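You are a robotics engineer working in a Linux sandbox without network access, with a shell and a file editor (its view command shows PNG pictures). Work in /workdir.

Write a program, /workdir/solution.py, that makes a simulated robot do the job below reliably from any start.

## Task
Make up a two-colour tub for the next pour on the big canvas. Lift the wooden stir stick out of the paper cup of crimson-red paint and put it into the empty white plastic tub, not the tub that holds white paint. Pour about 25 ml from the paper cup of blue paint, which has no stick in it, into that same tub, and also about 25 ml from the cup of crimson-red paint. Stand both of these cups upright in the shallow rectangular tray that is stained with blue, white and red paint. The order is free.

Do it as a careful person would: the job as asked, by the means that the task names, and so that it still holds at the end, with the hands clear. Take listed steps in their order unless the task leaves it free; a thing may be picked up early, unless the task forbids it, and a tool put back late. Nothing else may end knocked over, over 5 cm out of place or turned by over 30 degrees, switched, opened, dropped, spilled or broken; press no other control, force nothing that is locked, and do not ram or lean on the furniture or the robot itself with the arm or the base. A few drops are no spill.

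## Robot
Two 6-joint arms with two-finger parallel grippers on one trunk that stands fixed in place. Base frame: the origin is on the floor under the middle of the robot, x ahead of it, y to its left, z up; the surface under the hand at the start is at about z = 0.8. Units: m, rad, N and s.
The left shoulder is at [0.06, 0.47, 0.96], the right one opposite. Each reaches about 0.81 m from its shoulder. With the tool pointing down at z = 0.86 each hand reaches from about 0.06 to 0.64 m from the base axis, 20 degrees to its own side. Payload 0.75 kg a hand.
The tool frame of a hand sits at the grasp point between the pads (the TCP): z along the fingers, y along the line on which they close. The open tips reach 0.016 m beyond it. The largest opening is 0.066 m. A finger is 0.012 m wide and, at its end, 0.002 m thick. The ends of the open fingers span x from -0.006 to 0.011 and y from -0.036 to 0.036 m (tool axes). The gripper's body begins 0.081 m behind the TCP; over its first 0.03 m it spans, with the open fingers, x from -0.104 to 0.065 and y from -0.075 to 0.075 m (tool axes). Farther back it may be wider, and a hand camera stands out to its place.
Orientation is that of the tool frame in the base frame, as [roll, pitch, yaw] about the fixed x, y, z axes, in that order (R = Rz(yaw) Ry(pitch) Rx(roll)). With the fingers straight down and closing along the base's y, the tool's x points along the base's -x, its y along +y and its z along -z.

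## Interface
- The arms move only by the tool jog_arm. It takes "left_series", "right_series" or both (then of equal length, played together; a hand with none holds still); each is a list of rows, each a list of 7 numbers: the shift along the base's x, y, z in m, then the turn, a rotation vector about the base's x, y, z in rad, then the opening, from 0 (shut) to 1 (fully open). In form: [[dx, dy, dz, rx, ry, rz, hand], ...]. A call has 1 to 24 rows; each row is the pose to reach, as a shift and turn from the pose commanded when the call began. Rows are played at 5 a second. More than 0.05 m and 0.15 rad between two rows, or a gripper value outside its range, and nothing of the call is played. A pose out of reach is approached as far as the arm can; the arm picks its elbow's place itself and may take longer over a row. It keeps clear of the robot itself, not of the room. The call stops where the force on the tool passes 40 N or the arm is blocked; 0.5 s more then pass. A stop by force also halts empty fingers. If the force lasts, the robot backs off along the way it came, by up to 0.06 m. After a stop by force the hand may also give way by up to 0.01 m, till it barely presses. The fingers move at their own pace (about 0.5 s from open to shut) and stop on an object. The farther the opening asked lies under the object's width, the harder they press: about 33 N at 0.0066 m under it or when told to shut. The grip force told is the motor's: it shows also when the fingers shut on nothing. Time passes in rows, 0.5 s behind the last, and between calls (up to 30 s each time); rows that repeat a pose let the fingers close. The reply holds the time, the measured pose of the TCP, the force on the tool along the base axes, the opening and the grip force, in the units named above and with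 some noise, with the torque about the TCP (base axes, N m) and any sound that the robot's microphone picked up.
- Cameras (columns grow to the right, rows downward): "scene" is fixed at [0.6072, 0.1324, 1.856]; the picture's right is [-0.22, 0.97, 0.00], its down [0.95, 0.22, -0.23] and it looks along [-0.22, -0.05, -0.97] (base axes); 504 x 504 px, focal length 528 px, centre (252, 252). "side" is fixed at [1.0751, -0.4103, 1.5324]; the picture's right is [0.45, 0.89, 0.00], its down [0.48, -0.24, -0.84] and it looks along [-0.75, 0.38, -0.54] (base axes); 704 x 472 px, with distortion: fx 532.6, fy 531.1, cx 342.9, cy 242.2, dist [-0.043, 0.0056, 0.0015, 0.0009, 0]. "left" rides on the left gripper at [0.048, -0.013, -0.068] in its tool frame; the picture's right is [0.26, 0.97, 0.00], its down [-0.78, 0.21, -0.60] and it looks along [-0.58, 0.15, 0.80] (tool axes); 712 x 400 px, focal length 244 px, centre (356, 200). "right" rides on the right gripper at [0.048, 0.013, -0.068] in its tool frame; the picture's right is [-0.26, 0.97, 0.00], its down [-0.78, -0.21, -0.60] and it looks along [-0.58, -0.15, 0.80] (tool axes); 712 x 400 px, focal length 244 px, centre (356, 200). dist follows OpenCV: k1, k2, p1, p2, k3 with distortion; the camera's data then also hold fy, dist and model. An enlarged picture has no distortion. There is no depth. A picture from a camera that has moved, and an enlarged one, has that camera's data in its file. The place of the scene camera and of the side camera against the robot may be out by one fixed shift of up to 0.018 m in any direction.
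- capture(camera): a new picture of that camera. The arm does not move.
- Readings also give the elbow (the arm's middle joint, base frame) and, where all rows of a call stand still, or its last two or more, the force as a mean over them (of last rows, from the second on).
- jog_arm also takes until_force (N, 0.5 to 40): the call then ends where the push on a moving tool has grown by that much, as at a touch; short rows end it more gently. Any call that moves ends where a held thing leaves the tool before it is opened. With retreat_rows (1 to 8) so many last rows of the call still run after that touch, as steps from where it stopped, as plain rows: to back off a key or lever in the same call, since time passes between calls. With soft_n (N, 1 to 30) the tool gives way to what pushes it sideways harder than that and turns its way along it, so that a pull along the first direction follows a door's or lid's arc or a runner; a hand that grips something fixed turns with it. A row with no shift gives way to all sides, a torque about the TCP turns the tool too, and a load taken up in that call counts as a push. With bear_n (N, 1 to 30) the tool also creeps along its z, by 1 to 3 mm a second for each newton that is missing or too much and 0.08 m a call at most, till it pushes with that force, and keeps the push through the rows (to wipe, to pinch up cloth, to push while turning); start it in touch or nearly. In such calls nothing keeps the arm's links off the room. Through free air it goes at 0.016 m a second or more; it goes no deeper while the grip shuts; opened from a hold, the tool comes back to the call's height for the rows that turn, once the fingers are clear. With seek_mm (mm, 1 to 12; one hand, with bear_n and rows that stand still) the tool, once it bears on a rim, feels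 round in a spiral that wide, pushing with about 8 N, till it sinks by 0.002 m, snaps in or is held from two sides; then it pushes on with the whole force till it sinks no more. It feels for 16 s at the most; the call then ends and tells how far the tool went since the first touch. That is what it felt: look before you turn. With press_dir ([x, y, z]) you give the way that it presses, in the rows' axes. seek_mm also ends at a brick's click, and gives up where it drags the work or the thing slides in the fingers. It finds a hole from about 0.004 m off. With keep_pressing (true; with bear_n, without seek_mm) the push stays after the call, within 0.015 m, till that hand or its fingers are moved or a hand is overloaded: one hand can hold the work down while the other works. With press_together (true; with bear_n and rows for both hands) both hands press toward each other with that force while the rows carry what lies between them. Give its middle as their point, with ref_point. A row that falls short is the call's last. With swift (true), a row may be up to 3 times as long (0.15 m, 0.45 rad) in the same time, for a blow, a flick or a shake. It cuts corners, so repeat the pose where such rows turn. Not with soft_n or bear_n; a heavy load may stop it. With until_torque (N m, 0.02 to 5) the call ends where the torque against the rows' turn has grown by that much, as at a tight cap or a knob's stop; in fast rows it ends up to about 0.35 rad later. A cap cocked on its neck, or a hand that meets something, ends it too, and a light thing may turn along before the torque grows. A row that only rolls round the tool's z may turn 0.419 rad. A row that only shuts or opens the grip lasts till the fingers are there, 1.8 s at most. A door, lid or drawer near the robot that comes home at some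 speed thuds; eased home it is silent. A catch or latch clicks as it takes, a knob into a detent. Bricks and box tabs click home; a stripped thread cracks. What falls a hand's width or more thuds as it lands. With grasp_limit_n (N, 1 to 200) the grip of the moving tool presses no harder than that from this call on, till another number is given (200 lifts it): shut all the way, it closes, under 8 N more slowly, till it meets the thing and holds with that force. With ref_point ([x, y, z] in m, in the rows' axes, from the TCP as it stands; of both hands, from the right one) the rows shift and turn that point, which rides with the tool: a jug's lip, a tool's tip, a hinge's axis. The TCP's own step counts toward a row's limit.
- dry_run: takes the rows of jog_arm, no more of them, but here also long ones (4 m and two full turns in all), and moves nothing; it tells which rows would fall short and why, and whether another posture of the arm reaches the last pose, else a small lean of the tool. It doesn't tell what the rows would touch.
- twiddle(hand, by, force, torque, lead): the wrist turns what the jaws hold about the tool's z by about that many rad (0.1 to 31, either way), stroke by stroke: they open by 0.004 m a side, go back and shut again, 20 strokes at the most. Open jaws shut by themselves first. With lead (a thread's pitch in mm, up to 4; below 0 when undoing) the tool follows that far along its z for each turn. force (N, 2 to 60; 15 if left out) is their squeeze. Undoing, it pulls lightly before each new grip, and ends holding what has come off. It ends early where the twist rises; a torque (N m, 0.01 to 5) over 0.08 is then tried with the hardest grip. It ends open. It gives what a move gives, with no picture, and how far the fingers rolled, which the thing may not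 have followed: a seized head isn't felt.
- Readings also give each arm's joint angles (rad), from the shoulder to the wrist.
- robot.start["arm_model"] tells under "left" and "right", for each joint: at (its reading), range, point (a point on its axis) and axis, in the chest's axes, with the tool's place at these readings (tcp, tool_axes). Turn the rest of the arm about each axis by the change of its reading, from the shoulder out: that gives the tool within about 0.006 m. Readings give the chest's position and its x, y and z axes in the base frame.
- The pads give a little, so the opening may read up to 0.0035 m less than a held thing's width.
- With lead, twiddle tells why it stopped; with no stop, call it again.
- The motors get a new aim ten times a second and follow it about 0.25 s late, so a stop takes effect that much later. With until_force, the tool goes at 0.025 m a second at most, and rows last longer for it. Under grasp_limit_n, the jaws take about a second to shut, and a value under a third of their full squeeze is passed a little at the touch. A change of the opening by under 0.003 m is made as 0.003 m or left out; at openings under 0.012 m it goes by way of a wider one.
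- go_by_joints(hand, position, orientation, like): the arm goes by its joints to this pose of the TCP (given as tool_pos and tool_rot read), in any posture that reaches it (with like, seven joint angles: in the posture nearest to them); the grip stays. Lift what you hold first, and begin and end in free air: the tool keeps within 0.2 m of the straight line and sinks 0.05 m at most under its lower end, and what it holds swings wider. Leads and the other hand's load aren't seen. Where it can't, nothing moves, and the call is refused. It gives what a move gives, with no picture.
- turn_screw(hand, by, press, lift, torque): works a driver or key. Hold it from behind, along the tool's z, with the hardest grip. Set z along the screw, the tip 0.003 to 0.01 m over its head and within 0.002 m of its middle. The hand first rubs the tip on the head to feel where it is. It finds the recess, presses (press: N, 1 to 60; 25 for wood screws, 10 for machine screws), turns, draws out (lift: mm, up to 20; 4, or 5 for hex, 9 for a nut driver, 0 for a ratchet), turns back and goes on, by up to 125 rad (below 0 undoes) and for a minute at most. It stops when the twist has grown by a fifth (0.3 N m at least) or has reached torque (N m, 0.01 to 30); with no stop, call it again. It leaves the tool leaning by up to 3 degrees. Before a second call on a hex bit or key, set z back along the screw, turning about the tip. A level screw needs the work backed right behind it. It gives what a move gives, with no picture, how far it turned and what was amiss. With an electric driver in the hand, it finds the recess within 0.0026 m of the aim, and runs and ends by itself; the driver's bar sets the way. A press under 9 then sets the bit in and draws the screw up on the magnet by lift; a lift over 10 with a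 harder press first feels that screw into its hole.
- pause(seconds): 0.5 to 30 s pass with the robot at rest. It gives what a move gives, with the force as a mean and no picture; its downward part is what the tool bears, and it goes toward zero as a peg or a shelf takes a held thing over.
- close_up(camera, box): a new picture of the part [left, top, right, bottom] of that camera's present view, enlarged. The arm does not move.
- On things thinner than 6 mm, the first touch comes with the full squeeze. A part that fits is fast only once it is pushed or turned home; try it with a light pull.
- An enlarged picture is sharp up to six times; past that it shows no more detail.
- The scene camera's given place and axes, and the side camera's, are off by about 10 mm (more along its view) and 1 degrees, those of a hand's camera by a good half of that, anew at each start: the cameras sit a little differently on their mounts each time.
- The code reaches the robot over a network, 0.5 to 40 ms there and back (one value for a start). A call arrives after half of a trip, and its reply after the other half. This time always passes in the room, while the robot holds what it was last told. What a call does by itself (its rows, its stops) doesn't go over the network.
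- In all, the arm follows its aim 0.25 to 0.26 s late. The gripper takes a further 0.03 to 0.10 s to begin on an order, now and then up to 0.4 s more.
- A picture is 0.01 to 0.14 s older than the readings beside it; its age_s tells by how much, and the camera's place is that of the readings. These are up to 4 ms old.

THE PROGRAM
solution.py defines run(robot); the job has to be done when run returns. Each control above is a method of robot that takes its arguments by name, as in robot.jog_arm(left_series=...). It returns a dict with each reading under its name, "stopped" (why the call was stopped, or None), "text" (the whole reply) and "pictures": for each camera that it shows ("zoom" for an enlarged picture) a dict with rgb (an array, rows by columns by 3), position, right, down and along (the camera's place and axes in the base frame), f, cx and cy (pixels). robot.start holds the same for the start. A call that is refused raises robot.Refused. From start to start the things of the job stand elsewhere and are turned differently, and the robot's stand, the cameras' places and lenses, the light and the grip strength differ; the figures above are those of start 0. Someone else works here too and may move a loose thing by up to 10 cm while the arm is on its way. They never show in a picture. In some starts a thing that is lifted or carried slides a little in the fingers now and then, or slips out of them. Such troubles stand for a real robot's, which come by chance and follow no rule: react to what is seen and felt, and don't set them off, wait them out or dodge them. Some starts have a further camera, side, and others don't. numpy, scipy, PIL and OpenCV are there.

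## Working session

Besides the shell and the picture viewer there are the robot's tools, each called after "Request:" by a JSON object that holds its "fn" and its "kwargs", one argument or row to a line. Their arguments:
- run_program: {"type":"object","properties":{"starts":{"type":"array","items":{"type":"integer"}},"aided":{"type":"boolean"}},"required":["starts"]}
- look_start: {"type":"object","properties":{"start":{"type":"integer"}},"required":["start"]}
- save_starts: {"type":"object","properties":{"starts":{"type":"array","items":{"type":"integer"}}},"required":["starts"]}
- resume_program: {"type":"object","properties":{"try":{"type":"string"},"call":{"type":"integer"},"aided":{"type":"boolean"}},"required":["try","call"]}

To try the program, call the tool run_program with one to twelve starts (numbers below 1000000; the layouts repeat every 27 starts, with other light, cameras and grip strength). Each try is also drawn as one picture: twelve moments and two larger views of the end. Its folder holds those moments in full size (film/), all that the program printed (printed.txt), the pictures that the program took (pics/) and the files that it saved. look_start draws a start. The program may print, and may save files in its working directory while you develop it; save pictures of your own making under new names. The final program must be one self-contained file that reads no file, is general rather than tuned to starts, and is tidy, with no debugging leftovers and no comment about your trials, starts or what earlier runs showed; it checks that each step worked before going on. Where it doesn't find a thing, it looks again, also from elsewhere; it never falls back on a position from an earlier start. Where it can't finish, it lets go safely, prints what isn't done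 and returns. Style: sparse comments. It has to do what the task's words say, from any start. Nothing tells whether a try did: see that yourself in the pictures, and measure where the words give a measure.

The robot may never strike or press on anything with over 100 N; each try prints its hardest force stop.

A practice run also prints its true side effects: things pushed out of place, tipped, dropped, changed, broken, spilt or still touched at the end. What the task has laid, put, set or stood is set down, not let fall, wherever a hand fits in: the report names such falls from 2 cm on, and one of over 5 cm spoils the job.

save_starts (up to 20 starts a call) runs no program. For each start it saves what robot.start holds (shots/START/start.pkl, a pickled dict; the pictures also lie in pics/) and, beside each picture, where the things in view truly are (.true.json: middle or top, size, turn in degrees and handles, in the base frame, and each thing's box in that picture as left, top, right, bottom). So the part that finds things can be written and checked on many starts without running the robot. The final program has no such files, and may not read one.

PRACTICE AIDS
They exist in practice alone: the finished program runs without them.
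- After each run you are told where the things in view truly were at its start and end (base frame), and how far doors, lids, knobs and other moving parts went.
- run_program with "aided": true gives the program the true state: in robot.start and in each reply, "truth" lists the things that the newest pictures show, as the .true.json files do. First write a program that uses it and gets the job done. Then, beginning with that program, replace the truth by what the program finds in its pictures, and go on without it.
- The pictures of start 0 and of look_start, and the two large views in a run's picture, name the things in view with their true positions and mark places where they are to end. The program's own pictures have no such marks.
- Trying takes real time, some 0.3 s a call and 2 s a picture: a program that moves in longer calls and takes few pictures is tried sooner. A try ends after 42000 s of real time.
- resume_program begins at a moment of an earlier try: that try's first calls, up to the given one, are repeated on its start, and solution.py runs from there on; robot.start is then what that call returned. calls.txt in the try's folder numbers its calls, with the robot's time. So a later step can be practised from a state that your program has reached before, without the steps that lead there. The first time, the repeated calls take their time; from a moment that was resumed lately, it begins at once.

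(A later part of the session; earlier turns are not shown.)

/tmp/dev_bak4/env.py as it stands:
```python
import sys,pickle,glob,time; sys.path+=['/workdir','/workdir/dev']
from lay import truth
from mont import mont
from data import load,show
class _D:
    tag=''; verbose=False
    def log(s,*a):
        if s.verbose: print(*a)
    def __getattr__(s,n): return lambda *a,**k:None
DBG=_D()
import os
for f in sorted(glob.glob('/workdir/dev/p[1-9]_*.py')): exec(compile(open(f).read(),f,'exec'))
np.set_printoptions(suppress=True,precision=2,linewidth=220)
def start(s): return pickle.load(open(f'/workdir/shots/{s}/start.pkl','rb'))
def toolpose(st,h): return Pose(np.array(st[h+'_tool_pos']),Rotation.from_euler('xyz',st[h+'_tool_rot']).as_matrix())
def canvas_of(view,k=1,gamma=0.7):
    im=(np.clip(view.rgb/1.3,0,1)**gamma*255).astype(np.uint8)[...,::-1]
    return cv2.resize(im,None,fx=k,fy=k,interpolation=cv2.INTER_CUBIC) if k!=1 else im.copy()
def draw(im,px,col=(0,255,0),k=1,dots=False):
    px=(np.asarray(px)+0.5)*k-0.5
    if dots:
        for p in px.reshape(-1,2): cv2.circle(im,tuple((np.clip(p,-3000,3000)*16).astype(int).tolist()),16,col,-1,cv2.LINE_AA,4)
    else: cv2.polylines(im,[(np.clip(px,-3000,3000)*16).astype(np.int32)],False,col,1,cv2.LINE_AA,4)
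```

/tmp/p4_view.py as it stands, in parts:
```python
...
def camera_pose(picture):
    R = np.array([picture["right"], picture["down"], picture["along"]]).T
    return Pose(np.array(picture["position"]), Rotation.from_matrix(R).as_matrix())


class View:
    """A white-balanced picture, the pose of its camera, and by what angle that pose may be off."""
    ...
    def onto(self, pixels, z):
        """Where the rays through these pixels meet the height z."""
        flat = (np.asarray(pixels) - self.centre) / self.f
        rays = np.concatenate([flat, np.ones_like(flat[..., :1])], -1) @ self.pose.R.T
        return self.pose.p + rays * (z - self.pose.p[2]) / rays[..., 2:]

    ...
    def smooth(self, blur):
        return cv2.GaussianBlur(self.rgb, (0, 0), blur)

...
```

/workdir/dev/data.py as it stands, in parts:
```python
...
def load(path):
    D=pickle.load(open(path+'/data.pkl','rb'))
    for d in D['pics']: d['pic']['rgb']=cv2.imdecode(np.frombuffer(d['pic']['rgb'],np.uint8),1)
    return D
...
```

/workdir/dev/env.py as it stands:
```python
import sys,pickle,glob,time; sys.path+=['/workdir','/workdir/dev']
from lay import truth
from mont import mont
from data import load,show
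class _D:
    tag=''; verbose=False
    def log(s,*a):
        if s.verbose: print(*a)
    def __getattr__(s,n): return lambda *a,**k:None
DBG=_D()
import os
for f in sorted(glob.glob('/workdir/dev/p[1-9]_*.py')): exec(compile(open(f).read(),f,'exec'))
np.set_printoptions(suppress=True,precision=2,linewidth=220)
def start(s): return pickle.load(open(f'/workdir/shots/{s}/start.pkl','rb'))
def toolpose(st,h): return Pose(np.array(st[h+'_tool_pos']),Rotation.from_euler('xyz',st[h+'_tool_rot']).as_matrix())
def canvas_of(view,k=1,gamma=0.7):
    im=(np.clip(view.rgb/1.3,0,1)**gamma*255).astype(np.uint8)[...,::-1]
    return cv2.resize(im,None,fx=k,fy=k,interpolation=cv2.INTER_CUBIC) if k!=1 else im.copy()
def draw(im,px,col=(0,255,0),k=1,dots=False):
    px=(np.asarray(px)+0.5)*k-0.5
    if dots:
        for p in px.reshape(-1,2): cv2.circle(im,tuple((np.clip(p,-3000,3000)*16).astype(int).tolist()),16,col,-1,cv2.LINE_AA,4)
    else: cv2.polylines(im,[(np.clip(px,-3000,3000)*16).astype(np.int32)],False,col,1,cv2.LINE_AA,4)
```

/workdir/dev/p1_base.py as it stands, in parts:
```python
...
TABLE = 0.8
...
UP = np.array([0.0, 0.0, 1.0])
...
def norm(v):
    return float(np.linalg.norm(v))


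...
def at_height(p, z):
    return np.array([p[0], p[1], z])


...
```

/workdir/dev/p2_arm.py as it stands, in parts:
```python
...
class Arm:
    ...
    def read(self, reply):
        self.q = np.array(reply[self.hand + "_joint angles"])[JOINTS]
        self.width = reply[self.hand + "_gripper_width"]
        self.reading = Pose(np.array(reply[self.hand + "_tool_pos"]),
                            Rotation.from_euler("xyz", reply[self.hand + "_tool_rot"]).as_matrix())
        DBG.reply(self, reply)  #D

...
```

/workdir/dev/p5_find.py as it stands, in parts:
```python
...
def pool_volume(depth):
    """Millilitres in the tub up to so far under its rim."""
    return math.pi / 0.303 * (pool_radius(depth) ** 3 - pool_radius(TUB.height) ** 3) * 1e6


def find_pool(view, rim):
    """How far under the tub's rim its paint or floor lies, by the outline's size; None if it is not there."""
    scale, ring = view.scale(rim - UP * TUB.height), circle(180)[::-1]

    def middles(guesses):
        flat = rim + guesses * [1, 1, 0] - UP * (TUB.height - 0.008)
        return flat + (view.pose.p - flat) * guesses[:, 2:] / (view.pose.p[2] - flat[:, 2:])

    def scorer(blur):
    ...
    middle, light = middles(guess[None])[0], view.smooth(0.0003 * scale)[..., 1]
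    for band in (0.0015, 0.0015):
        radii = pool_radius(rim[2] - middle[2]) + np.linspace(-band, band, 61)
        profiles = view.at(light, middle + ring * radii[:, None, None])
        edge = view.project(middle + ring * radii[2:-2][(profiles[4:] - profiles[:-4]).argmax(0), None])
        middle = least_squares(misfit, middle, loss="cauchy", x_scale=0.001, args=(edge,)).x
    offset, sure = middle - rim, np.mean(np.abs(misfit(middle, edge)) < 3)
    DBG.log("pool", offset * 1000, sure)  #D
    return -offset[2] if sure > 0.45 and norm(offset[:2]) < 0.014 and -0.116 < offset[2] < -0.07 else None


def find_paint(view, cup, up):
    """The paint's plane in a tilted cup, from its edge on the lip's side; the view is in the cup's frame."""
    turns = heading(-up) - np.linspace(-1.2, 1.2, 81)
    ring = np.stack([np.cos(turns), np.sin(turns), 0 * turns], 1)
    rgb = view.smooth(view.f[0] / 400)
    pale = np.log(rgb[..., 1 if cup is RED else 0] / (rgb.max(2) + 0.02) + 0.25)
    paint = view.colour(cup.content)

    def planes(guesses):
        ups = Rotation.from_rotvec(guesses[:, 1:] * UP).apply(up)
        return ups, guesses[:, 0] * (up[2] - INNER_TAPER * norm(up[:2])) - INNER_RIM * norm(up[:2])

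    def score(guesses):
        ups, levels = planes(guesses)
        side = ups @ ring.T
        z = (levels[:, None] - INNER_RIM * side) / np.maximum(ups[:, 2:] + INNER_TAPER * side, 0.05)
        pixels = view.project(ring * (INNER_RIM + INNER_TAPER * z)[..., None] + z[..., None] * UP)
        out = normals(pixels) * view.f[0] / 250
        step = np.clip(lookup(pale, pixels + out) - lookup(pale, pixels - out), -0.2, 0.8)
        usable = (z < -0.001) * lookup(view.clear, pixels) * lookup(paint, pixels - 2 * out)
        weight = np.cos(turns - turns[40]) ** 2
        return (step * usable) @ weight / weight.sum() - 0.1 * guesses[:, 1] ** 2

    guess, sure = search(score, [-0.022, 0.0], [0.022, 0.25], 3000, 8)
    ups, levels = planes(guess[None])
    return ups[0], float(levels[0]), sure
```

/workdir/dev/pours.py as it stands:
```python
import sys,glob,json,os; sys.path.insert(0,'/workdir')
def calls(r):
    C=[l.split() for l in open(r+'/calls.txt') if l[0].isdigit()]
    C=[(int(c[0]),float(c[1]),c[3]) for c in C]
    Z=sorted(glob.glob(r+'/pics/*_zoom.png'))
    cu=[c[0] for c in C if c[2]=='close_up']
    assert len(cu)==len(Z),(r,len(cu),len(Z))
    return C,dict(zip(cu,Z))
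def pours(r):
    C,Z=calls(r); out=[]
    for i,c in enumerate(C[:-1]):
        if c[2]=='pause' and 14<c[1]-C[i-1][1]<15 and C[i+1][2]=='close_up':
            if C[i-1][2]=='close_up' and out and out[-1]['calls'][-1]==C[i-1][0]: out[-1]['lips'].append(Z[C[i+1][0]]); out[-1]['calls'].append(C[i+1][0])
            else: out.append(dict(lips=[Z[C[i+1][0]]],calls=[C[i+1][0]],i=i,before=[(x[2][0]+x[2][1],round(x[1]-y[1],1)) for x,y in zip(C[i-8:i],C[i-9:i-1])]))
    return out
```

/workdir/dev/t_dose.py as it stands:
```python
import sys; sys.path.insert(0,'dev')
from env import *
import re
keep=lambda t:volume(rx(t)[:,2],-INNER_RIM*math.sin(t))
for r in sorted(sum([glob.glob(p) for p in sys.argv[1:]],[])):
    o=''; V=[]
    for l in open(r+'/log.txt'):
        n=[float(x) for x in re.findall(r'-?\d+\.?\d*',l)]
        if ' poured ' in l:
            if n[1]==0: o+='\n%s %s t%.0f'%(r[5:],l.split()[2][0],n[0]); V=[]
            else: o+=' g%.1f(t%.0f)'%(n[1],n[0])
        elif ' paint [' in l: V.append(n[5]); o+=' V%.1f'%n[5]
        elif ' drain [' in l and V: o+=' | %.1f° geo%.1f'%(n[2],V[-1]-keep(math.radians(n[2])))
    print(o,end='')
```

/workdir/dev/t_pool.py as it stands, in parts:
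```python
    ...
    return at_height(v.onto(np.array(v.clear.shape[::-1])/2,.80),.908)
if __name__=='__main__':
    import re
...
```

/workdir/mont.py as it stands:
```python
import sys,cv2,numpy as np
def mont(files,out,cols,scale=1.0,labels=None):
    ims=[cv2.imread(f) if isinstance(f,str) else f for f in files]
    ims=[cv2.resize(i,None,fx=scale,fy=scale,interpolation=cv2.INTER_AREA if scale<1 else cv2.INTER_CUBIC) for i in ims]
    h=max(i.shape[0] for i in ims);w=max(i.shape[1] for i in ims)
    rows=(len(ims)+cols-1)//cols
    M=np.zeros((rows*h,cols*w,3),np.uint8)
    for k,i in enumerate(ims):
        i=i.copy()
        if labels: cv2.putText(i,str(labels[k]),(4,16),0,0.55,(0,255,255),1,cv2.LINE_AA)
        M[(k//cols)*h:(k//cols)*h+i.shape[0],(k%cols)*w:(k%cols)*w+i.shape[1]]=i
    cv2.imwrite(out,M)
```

View /workdir/m1.png

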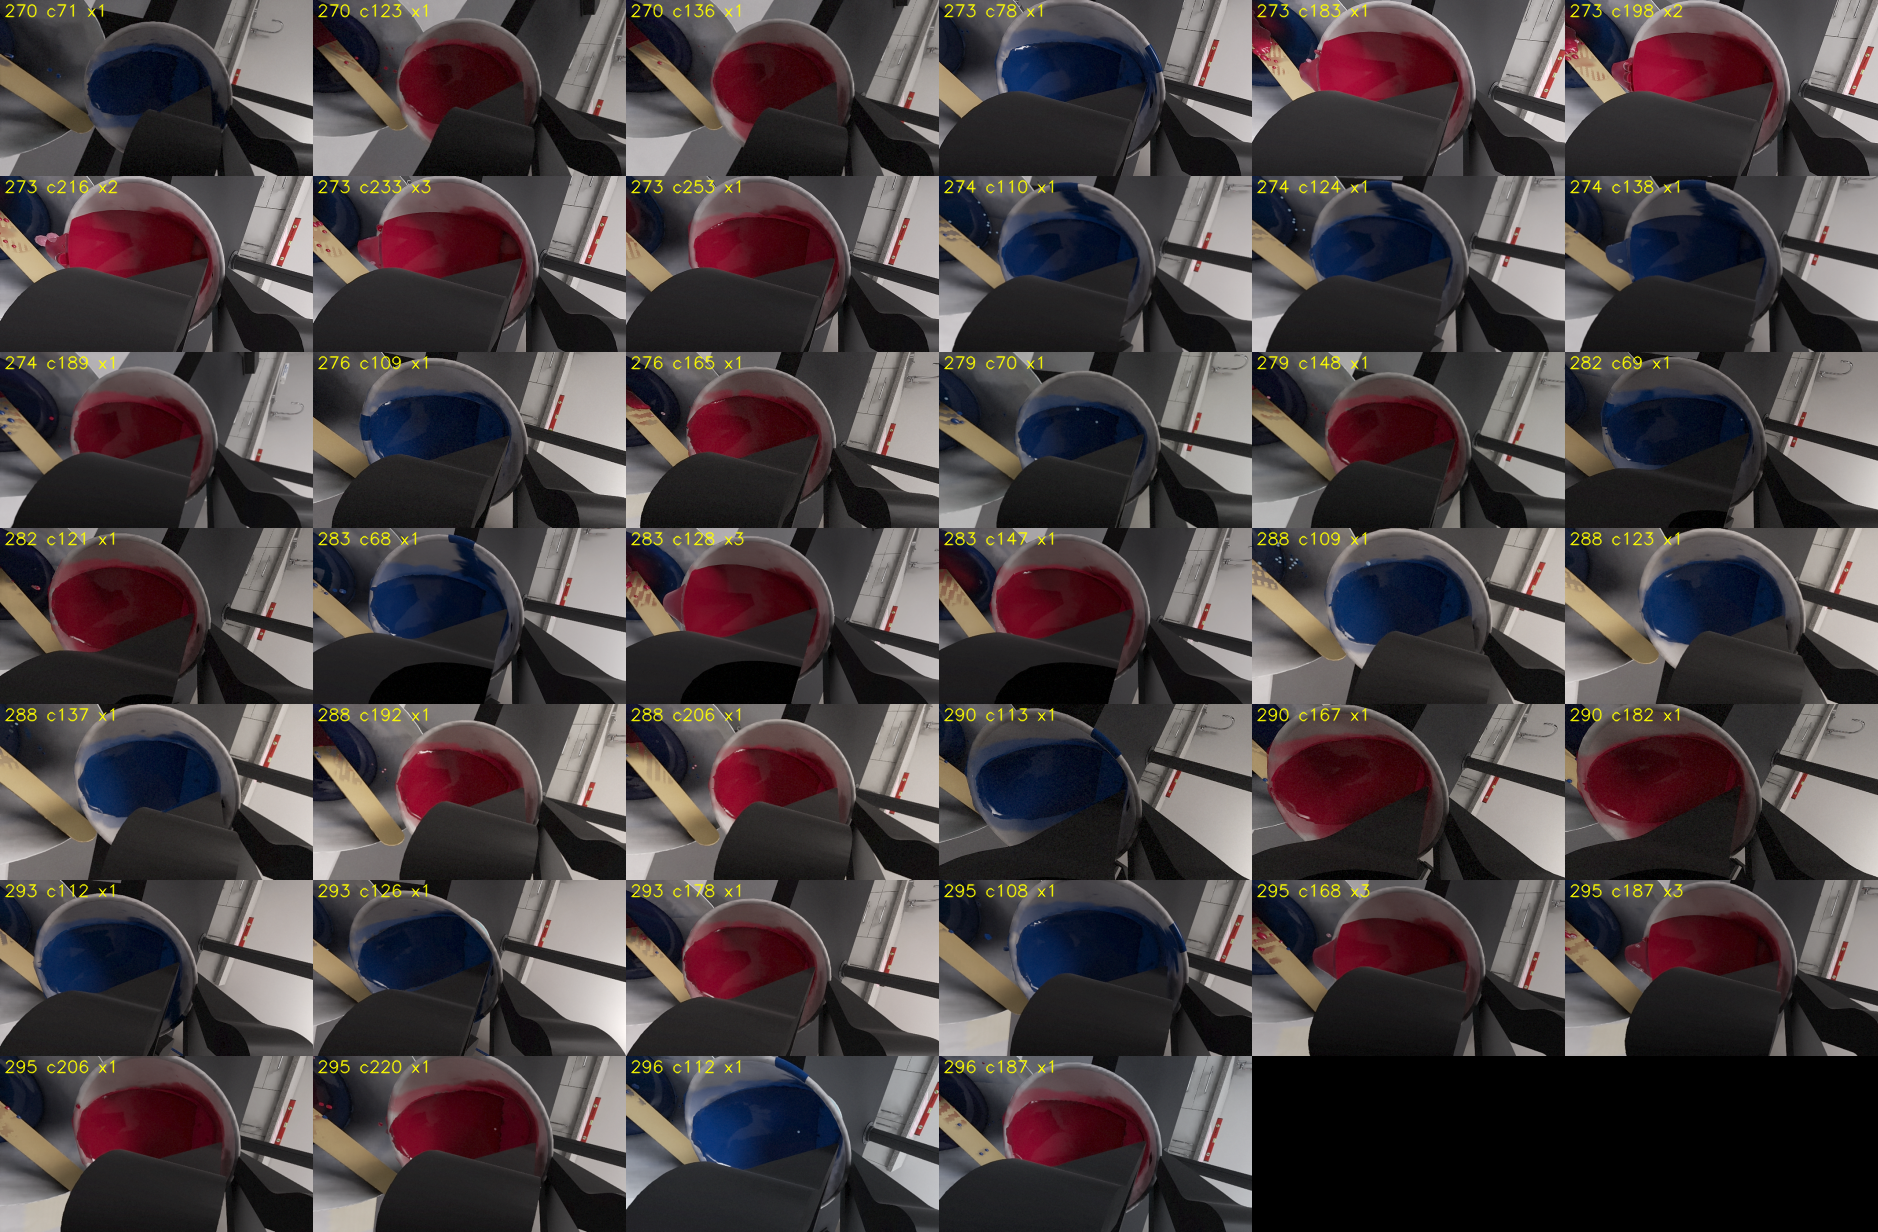

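```bash
cd /workdir; cat runs/035_start273/pics/206_zoom.json; echo; cat > dev/t_series.py <<'E'
import sys; sys.path.insert(0,'dev')
from env import *
from pours import *
import inspect
src=open('dev/p5_find.py').read()
a=src.index('def find_pool'); b=src.index('def find_paint')
exec(src[a:b].replace('return -offset[2] if sure > 0.45 and norm(offset[:2]) < 0.014 and -0.116 < offset[2] < -0.07 else None','return -offset[2],sure,middle'))
def pic(f):
    j=json.load(open(f[:-4]+'.json')); j['rgb']=cv2.imread(f)[...,::-1].copy(); return j
def tilt(f,f0):
    R,R0=[camera_pose(json.load(open(x[:-4]+'.json'))).R for x in (f,f0)]
    return math.degrees(math.acos((R@R0.T)[2,2]))
def one(r):
    C,Z=calls(r); o=''; rim=None
    P={p['calls'][0]:p for p in pours(r)}
    for i,c in enumerate(C):
        if c[2]=='close_up' and C[i-1][2]=='pause' and 1.3<C[i-1][1]-C[i-2][1]<1.8:
            v=View(pic(Z[c[0]]))
            first=not any(0<c[0]-k<22 for k in P)
            if first:
                up0=Z[max(k for k in Z if k<c[0])]
                h,w=v.clear.shape
                m=(v.smooth(3)[...,1]<0.35).astype(np.uint8); m[:,:int(w*.25)]=0; m[:,int(w*.8):]=0
                ys,xs=np.nonzero(m); c0=v.onto(np.array([[xs.mean(),ys.mean()]]),TABLE+0.008)[0]
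                rim=at_height(c0,TABLE+0.108)
                d,s,mid=find_pool(v,rim); rim=at_height(mid,rim[2])
                d,s,mid=find_pool(v,rim); rim=mid+UP*(0.104 if not o else 0.0995)
            d,s,mid=find_pool(v,rim)
            if first: g0=pool_volume(d); o+='\n'+r[-3:]
            else: o+=' g%.1f(%.2f)'%(pool_volume(d)-g0,s)
        if c[0] in P: o+=' | %.1f°'%tilt(Z[c[0]],up0)+'x%d'%len(P[c[0]]['calls'])
    return o
from multiprocessing import Pool
if __name__=='__main__':
    print(*Pool(4).map(one,sorted(glob.glob(sys.argv[1]))))
E
OMP_NUM_THREADS=1 python dev/t_series.py 'runs/035_*'; python dev/t_dose.py 'runs/034_*' 'runs/028_*' 'runs/027_*'
```

```text
{"position": [0.3677, 0.0759, 1.0769], "right": [-0.9364, -0.2994, -0.1833], "down": [-0.349, 0.8503, 0.3939], "along": [0.0379, 0.4328, -0.9007], "f": 721.6, "cx": 129.3, "cy": 571.9, "age_s": 0.097}

270 | 70.8°x1 g22.3(0.84)
270 | 56.5°x1 g19.4(0.84) | 57.8°x1 g19.7(0.83) 
273 | 64.3°x1 g24.8(0.93)
273 | 57.6°x1 g9.4(0.89) | 60.3°x2 g10.3(0.89) | 63.3°x2 g9.7(0.90) | 65.7°x3 g9.0(0.91) | 68.5°x1 g48.8(0.93) 
274 | 64.0°x1 g17.4(0.84) | 66.3°x1 g17.8(0.84) | 68.4°x1 g29.0(0.85)
274 | 62.6°x1 g25.2(0.81) 
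276 | 67.4°x1 g26.9(0.76)
276 | 58.2°x1 g18.3(0.78) 
279 | 68.6°x1 g22.0(0.86)
279 | 64.1°x1 g26.9(0.89) 
282 | 67.9°x1 g23.9(0.87)
282 | 56.2°x1 g28.9(0.92) 
283 | 66.0°x1 g23.8(0.90)
283 | 56.0°x3 g15.4(0.92) | 57.5°x1 g25.7(0.93) 
288 | 66.0°x1 g17.0(0.81) | 67.8°x1 g17.4(0.77) | 70.2°x1 g29.3(0.76)
288 | 60.5°x1 g16.6(0.87) | 61.6°x1 g23.2(0.89) 
290 | 66.0°x1 g26.9(0.85)
290 | 58.0°x1 g22.2(0.89) | 59.7°x1 g23.7(0.90) 
293 | 64.5°x1 g15.3(0.81) | 67.5°x1 g36.8(0.89)
293 | 56.7°x1 g19.4(0.88) 
295 | 61.5°x1 g27.8(0.81)
295 | 61.1°x3 g5.0(0.73) | 63.8°x3 g5.7(0.78) | 66.9°x1 g4.8(0.72) | 69.8°x1 g30.0(0.76) 
296 | 63.5°x1 g27.0(0.90)
296 | 60.5°x1 g28.5(0.92)

027_start20 b t216 V47.1 V55.1 | 66.3° geo26.3 g19.9(t273) | 68.2° geo31.2 g21.8(t322)
027_start20 c t393 V92.7 V82.8 | 57.3° geo26.3 g23.2(t448)
027_start23 b t220 V69.9 V67.4 | 62.0° geo26.1 g20.1(t277) | 64.0° geo32.0 g27.8(t325)
027_start23 c t400 V95.5 V93.8 | 54.6° geo27.9 g11.3(t484) | 57.8° geo39.0 g22.0(t536)
027_start24 b t258 V58.1 V58.6 | 65.1° geo26.3 g18.9(t313) | 66.7° geo30.8 g26.1(t363)
027_start24 c t485 V70.6 V71.5 | 60.7° geo26.2 g20.6(t541) | 62.1° geo30.7 g20.2(t588) | 63.6° geo35.0 g22.3(t638)
028_start111 b t207 V72.1 V66.8 | 62.4° geo26.9 g16.7(t270) | 65.2° geo34.8 g24.0(t321)
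028_start111 c t393 V72.9 V69.5 | 62.1° geo28.6 g20.8(t451) | 63.3° geo32.0 g20.4(t501) | 64.4° geo35.3 g26.5(t552)
028_start113 b t338 V67.6 V63.7 | 63.4° geo26.7 g20.0(t398) | 65.3° geo32.2 g20.4(t449) | 67.0° geo36.7 g23.7(t502)
028_start113 c t622 V103.2 V100.7 | 52.3° geo26.8 g19.5(t679) | 54.0° geo32.7 g21.7(t727)
028_start127 b t247 V72.2 V69.4 | 62.3° geo29.1 g16.8(t306) | 64.4° geo35.1 g24.3(t357)
028_start127 c t480 V76.5 V74.1 | 60.1° geo27.1 g19.6(t539) | 61.9° geo32.7 g24.5(t588)
028_start149 b t146 V59.0 V53.3 | 67.1° geo26.5 g21.1(t206) | 68.7° geo30.5 g20.2(t258) | 70.5° geo34.8 g26.6(t310)
028_start149 c t386 V72.9 V70.8 | 61.4° geo27.6 g18.4(t445) | 63.2° geo33.1 g18.8(t496) | 65.4° geo39.3 g20.4(t549) | 66.5° geo42.5 g20.4(t599) | 67.9° geo46.0 g29.4(t650)
028_start160 b t277 V71.4 V67.3 | 62.4° geo27.3 g13.6(t335) | 65.9° geo37.3 g22.0(t387)
028_start160 c t514 V70.0 V64.1 | 63.4° geo27.1 g17.0(t574) | 66.2° geo34.8 g26.0(t625)
034_start218 b t268 V57.7 V51.1 | 68.0° geo26.6 g23.9(t328)
034_start221 b t256 V55.6 V55.4 | 66.2° geo26.2 g21.3(t316)
034_start223 c t139 V78.1 V77.4 | 59.5° geo28.3 g21.5(t198)
034_start227 c t141 V77.0 V73.8 | 60.0° geo26.4 g6.9(t198)
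034_start230 c t149 V76.7 V75.5 | 59.5° geo26.5 g17.0(t206)
034_start232 c t136 V81.1 V75.6 | 60.5° geo29.7 g20.3(t193)
034_start235 b t220 V78.2 V71.2 | 60.9° geo26.4 g5.4(t308)
034_start236 c t137 V90.6 V87.9 | 56.6° geo29.2 g8.7(t210)
034_start238 c t139 V68.4 V71.4 | 61.2° geo27.8 g18.9(t197)
034_start240 b t280 V50.9 V49.8 | 68.5° geo26.7 g22.7(t339)
034_start241 b t342 V67.8 V70.2 | 61.2° geo26.4 g20.1(t400)
034_start242 b t253 V58.2 V48.6 | 68.9° geo26.3 g19.2(t312)
```

```bash
cd /workdir; cat > dev/a.py <<'E'
import sys; sys.path.insert(0,'/workdir')
from mont import mont
import cv2,numpy as np
d='runs/035_start273/pics/'
n=[202,224,244,264,285,302,206,230,250,268,290,306]
g=lambda f:(255*(cv2.imread(f)/255.)**0.6).astype(np.uint8)[:,60:560]
mont([g(d+f'{k}_zoom.png') for k in n],'m1.png',3,1.15,n)
E
python dev/a.py
```

```text
(no output)
```

View /workdir/m1.png

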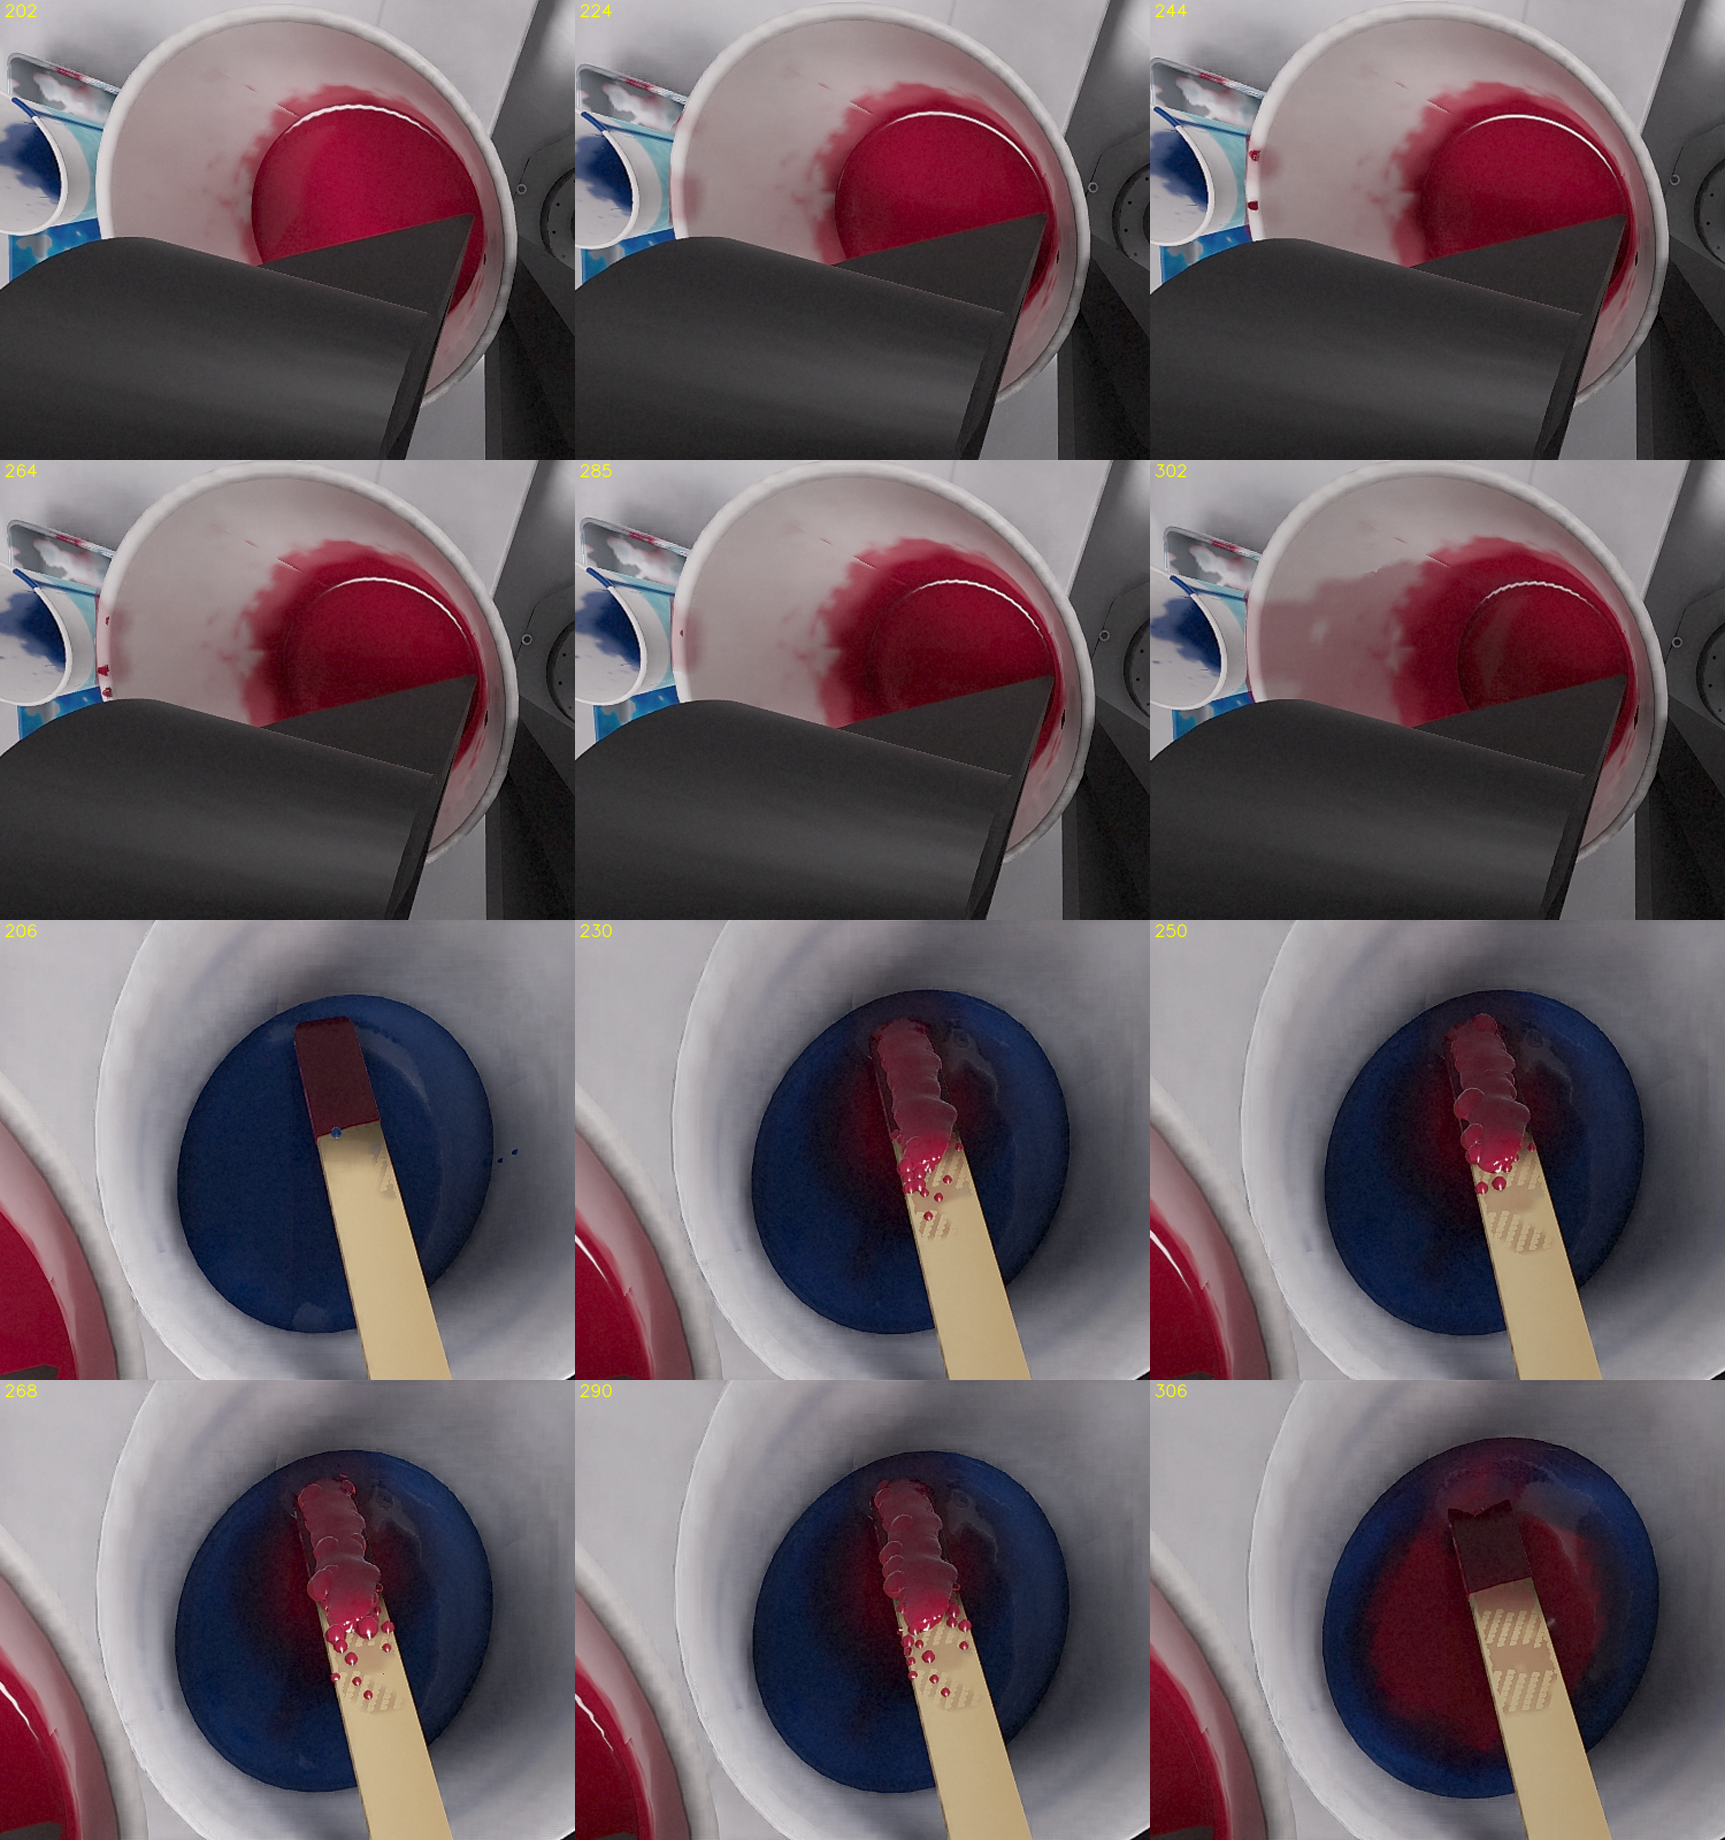

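```bash
cd /workdir
cat >> dev/pours.py <<'E'
def doses(r):
    """per cup: list of (upright close-up, gauge close-up), plus the measure close-ups"""
    C,Z=calls(r); P={p['calls'][0]:p for p in pours(r)}; out=[]
    for i,c in enumerate(C):
        if c[2]=='close_up' and C[i-1][2]=='pause':
            d=C[i-1][1]-C[i-2][1]
            if 1.3<d<1.8:
                if not any(0<c[0]-k<22 for k in P): out.append(dict(up=[],gauge=[],meas=[],lip=[]))
                out[-1]['up'].append(Z[max(k for k in Z if k<c[0])]); out[-1]['gauge'].append(Z[c[0]])
            elif 2.3<d<2.8: out[-1]['meas'].append(Z[c[0]])
        if c[0] in P: out[-1]['lip'].append(Z[c[0]])
    return out
E
cat > dev/a.py <<'E'
import sys; sys.path.insert(0,'dev')
from pours import *
from mont import mont
import cv2,numpy as np
ims=[];lab=[]
for r in ['270','274','288','293','295','290']:
    for d in doses('runs/035_start'+r):
        for k,f in enumerate(d['up']):
            im=cv2.imread(f); im=(255*np.clip(im/np.percentile(im,90),0,1)**0.6).astype(np.uint8)[:,80:560]
            ims.append(im);lab.append('%s %d'%(r,k))
print(len(ims))
mont(ims,'m1.png',6,0.66,lab)
E
python dev/a.py
```

```text
35
```

View /workdir/m1.png

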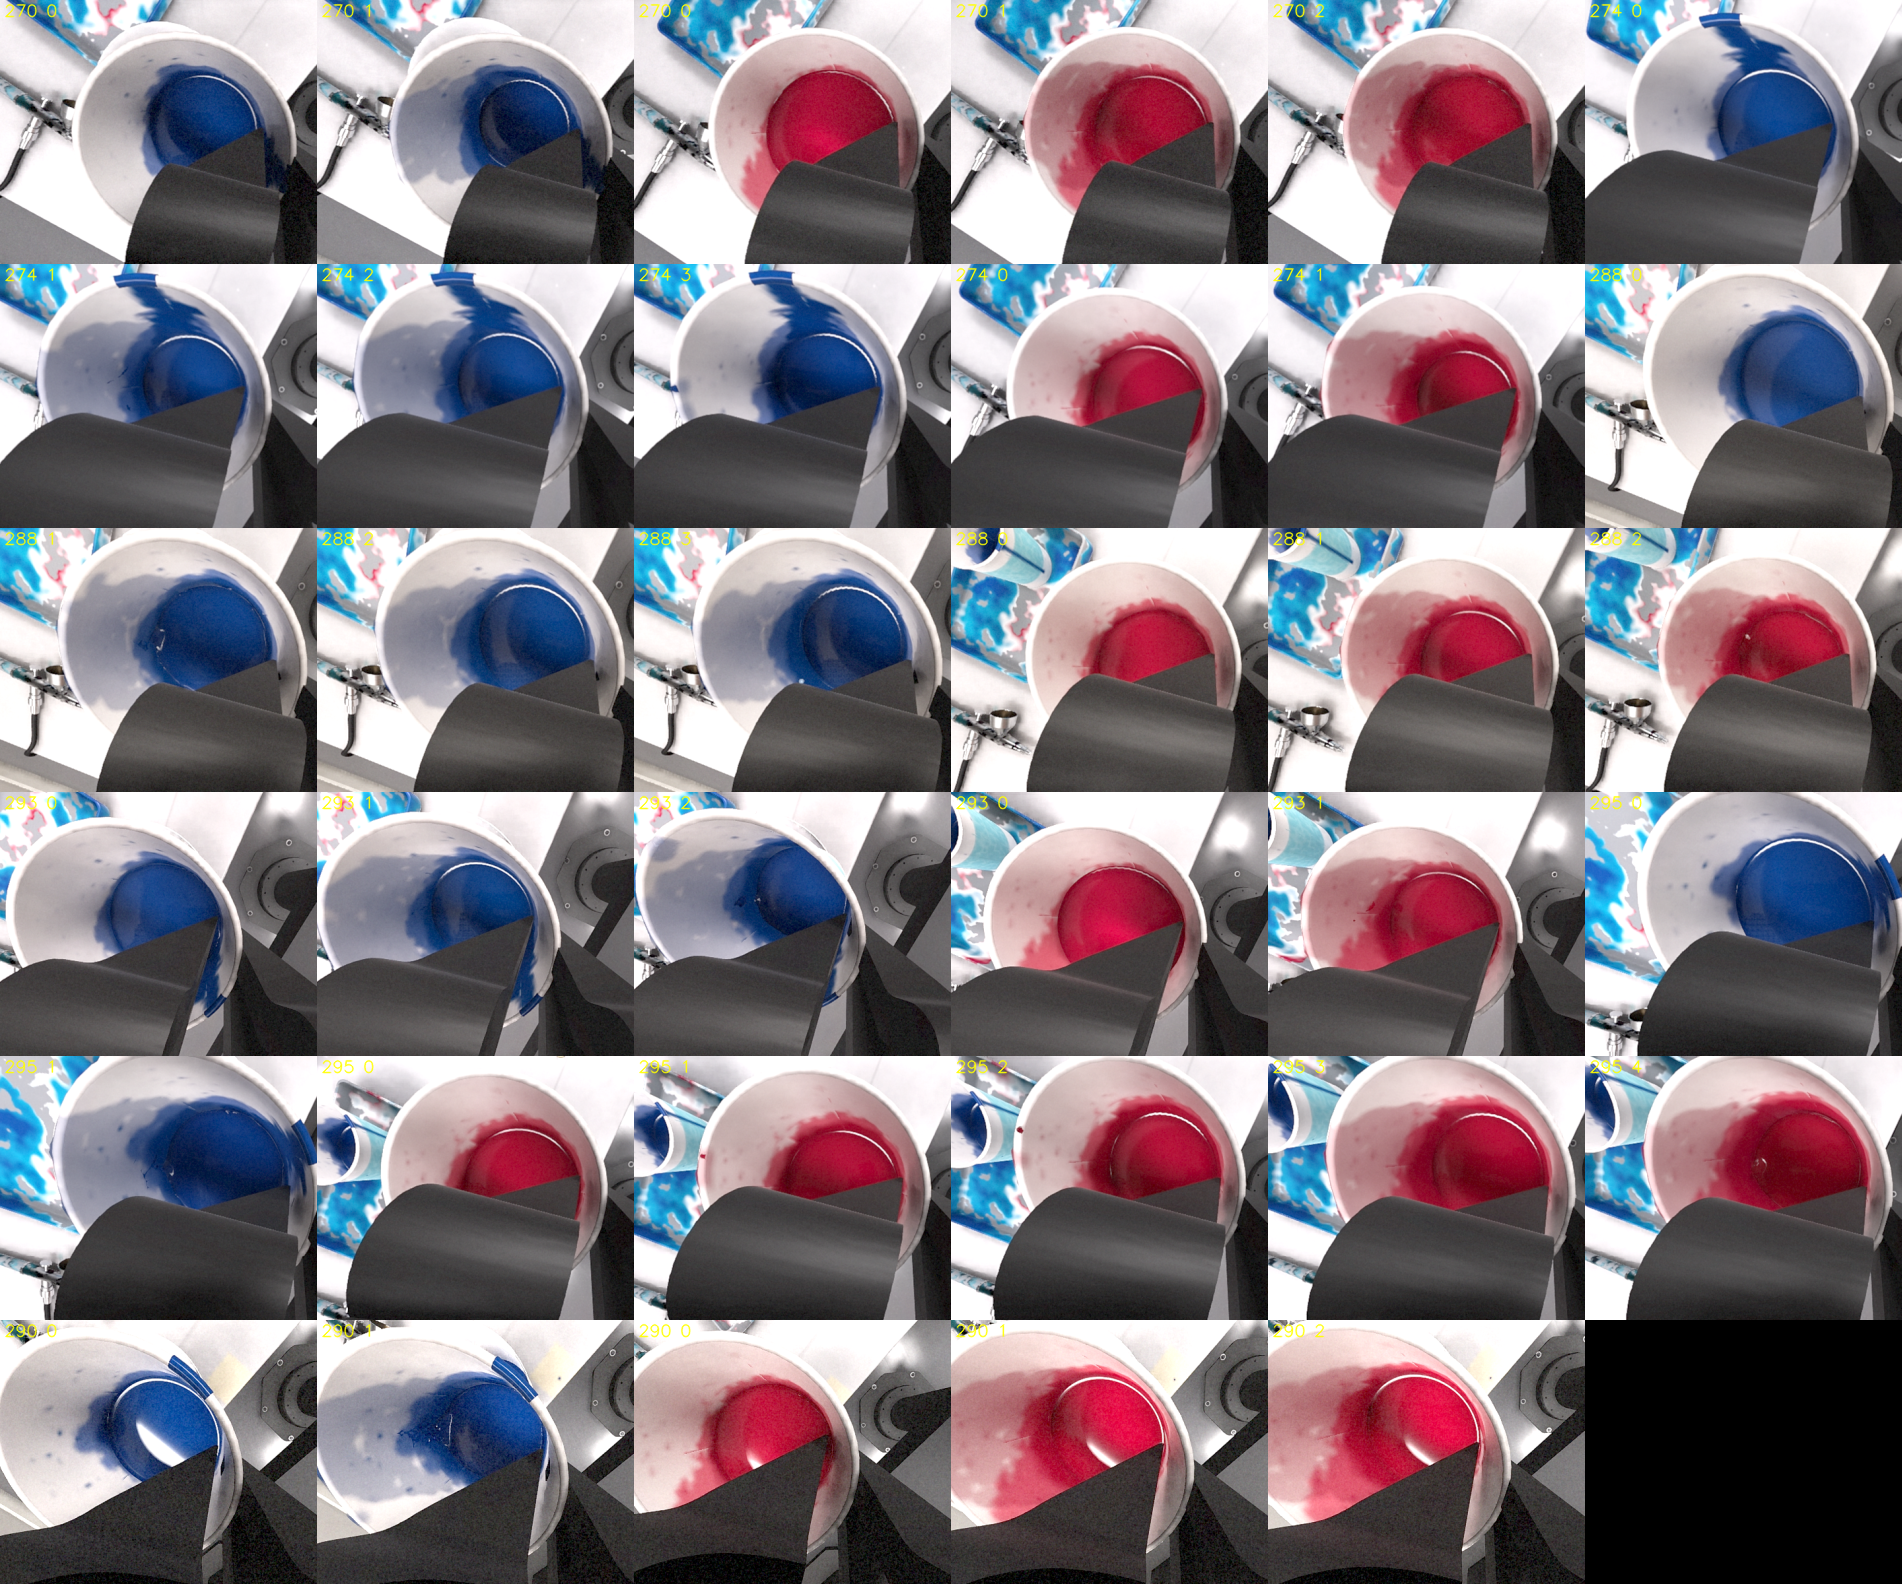

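```bash
cd /workdir; cat dev/ds.py dev/data.py; cat dev/x.py; cat dev/exp.sh dev/build.sh; nproc; ls shots | tr '\n' ' '
```

```text
from env import *
def hand_pics(pattern,f):
    """yield run,d,view"""
    for r in sorted(sum([glob.glob(p) for p in pattern.split()],[])):
        if not os.path.exists(r+'/data.pkl'): continue
        D=load(r); st=D['start']; M={}
        for d in D['pics']:
            if not f(d['tag']): continue
            if 'hand' not in d: yield r,d,View(d['pic']); continue
            h=d['hand']
            if 'mnt' in d: M[h]=Pose(*d['mnt'])
            if h not in M: M[h]=find_mount(st['pictures'][h],toolpose(st,h),st[h+'_gripper_width'])[0]
            d['mount']=M[h]; d['tool']=Pose(d['p'],d['R']@rot(d['twist']))
            v=hand_view(d['pic'],M[h],d['width']); v.pose=d['tool']@M[h]
            if d.get('load') in('crimson cup','blue cup') and not d['zoom']:
                cv2.fillConvexPoly(v.clear,v.outline((d['tool']@Pose(*d['hold0']).inv()).apply(CUP_POINTS*[1.08,1.08,1])),0)
            yield r,d,v
RUNS='runs/009_* runs/010_*'
import pickle,cv2,numpy as np,glob,sys
sys.path.append('/workdir')
from mont import mont
def load(path):
    D=pickle.load(open(path+'/data.pkl','rb'))
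    for d in D['pics']: d['pic']['rgb']=cv2.imdecode(np.frombuffer(d['pic']['rgb'],np.uint8),1)
    return D
def show(D,f,out,cols,scale,gamma=1.0):
    S=[d for d in D['pics'] if f(d['tag'])]
    mont([(255*(d['pic']['rgb'][...,::-1]/255.)**gamma).astype(np.uint8) for d in S],out,cols,scale,[d['tag'] for d in S])

def dump_tub(job):
    arm,room=job.arm,job.room; arm.park(); room.survey(job.arms); stick=room.find_stick(); solids=room.solids(TUB); tub=room.at[TUB].p
    off=np.array([0,-arm.side*.019,0]); opts=[]
    for pitch in (70,64):
        hold=pinch_hold(arm,math.radians(pitch))
        def rate(a):
            g=Pose(tub+rz(a)@off,rz(a))@hold
            s=merit(arm,[g,g.back(.045),g.shifted(UP*.1)],hand_points(PINCH_OPENING),solids)
            return min(s,.6,(norm((g.p-stick.p)[:2])-.02)*15 if stick else 1)
        s,a=best_azimuth(arm,tub,rate); opts.append((s+pitch*.01,(hold,a)))
    s,(hold,az)=best(opts); DBG.log('tub grasp',s,az)
    at=lambda t:Pose(t+rz(az)@off,rz(az))@hold
    job.close_in(arm,at(tub),lambda v:at(job.sight(v,TUB)))
    arm.grip(0,CUP_GRIP,6); arm.hold=hold; DBG.held='used mixing tub'; DBG.log('tub width',arm.width)
    arm.glide(arm.pose.shifted(UP*.1),.008)
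    opts=[]
    for p in lattice((.33,.36,.39),np.arange(0.1,.4,.04),[.95]):
        s,a=best_azimuth(arm,p,lambda a:min(arm.ease(pour_pose(arm,p,a,t)) for t in np.radians([0,30,60,80])))
        opts.append((min(s,.4)-.3*norm(p-tub)-p[0],(p,a)))
    s,(p,a)=best(opts); DBG.log('dump at',s,p,a)
    arm.go(pour_pose(arm,p,a,0))
    arm.follow(arm.postures([pour_pose(arm,p,a,t) for t in np.radians(np.arange(0,81,3))]))
    P=pour_pose(arm,p,a,1.4); q0=arm.solve(P); lip=np.array([0,CUP_RIM,0]); C0=P@arm.hold.inv()
    def res(q):
        C=arm.kin.forward(q+arm.offsets).shifted(arm.shift)@arm.hold.inv()
        return np.concatenate([(C.apply(lip)-C0.apply(lip))*30,(C.R.T@UP-[0,-math.sin(2.1),math.cos(2.1)])*5,(q-q0)*.1])
    q=least_squares(res,q0,bounds=(arm.kin.low+.08,arm.kin.high-.08)).x
    arm.follow([q0+(q-q0)*s for s in np.linspace(0,1,20)[1:]])
    arm.wait(30); arm.wait(20); DBG.tag='dumped'; arm.view()
    print('tub tilt %.0f'%np.degrees(math.acos((arm.pose@arm.hold.inv()).R[2,2])),DBG.truth.get('used mixing tub',{}).get('tilt') if hasattr(DBG,'pics') and isinstance(DBG.truth,dict) else '')

def run(robot):
    open('/workdir/dev/x.py').close()
    T={t['name']:t for t in robot.start['truth']} if 'truth' in robot.start else robot.T
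    cup=BLUE if T['blue paint cup']['centre'][1]<-.045 else RED
    job=Job(robot); serve=job.serve; job.serve=lambda c:serve(cup); job.dosed=lambda c:job.pours[c]>=1
    troubles=0
    try:
        while troubles<8:
            try:
                if job.pours[cup] and not any(a.load for a in job.arms): dump_tub(job); break
                job.advance()
            except (Trouble,robot.Refused) as t:
                print(t); DBG.log('TROUBLE',t); troubles+=1
                for arm in job.arms: job.recover(arm)
    finally: DBG.save(robot)
cd /workdir; cat dev/p1_base.py dev/dbg.py dev/p[2-9]_*.py dev/exp_head.py dev/x.py > solution.py; python -m py_compile solution.py
#!/bin/bash
# build.sh dev|final
cd /workdir
if [ "$1" = final ]; then
  cat dev/p[1-9]_*.py | grep -v '#D$' | python -c "
import sys,re
s=sys.stdin.read()
s=re.sub(r'\n+(# -{64} )',r'\n\n\n\1',s)
print(s.rstrip())" > solution.py
else
  cat dev/p1_base.py dev/dbg.py dev/p[2-9]_*.py dev/tail.py > solution.py
fi
python -m py_compile solution.py && wc -l solution.py
2
0 1 10 11 12 13 14 15 16 17 18 19 2 20 21 22 23 24 25 26 27 28 29 3 30 31 32 33 34 35 36 37 38 39 4 5 6 7 8 9 
```

Request:
{"fn": "save_starts", "kwargs": {
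  "starts": [270,273,274,276,279,282,283,288,290,293,295,296]
}}

```text
shots/270: start.pkl, pics/000_scene.true.json, pics/000_right.true.json, pics/000_left.true.json, pics/000_side.true.json
shots/273: start.pkl, pics/000_scene.true.json, pics/000_right.true.json, pics/000_left.true.json, pics/000_side.true.json
shots/274: start.pkl, pics/000_scene.true.json, pics/000_right.true.json, pics/000_left.true.json, pics/000_side.true.json
shots/276: start.pkl, pics/000_scene.true.json, pics/000_right.true.json, pics/000_left.true.json, pics/000_side.true.json
shots/279: start.pkl, pics/000_scene.true.json, pics/000_right.true.json, pics/000_left.true.json, pics/000_side.true.json
shots/282: start.pkl, pics/000_scene.true.json, pics/000_right.true.json, pics/000_left.true.json, pics/000_side.true.json
shots/283: start.pkl, pics/000_scene.true.json, pics/000_right.true.json, pics/000_left.true.json, pics/000_side.true.json
shots/288: start.pkl, pics/000_scene.true.json, pics/000_right.true.json, pics/000_left.true.json, pics/000_side.true.json
shots/290: start.pkl, pics/000_scene.true.json, pics/000_right.true.json, pics/000_left.true.json, pics/000_side.true.json
shots/293: start.pkl, pics/000_scene.true.json, pics/000_right.true.json, pics/000_left.true.json, pics/000_side.true.json
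shots/295: start.pkl, pics/000_scene.true.json, pics/000_right.true.json, pics/000_left.true.json, pics/000_side.true.json
shots/296: start.pkl, pics/000_scene.true.json, pics/000_right.true.json, pics/000_left.true.json, pics/000_side.true.json
```

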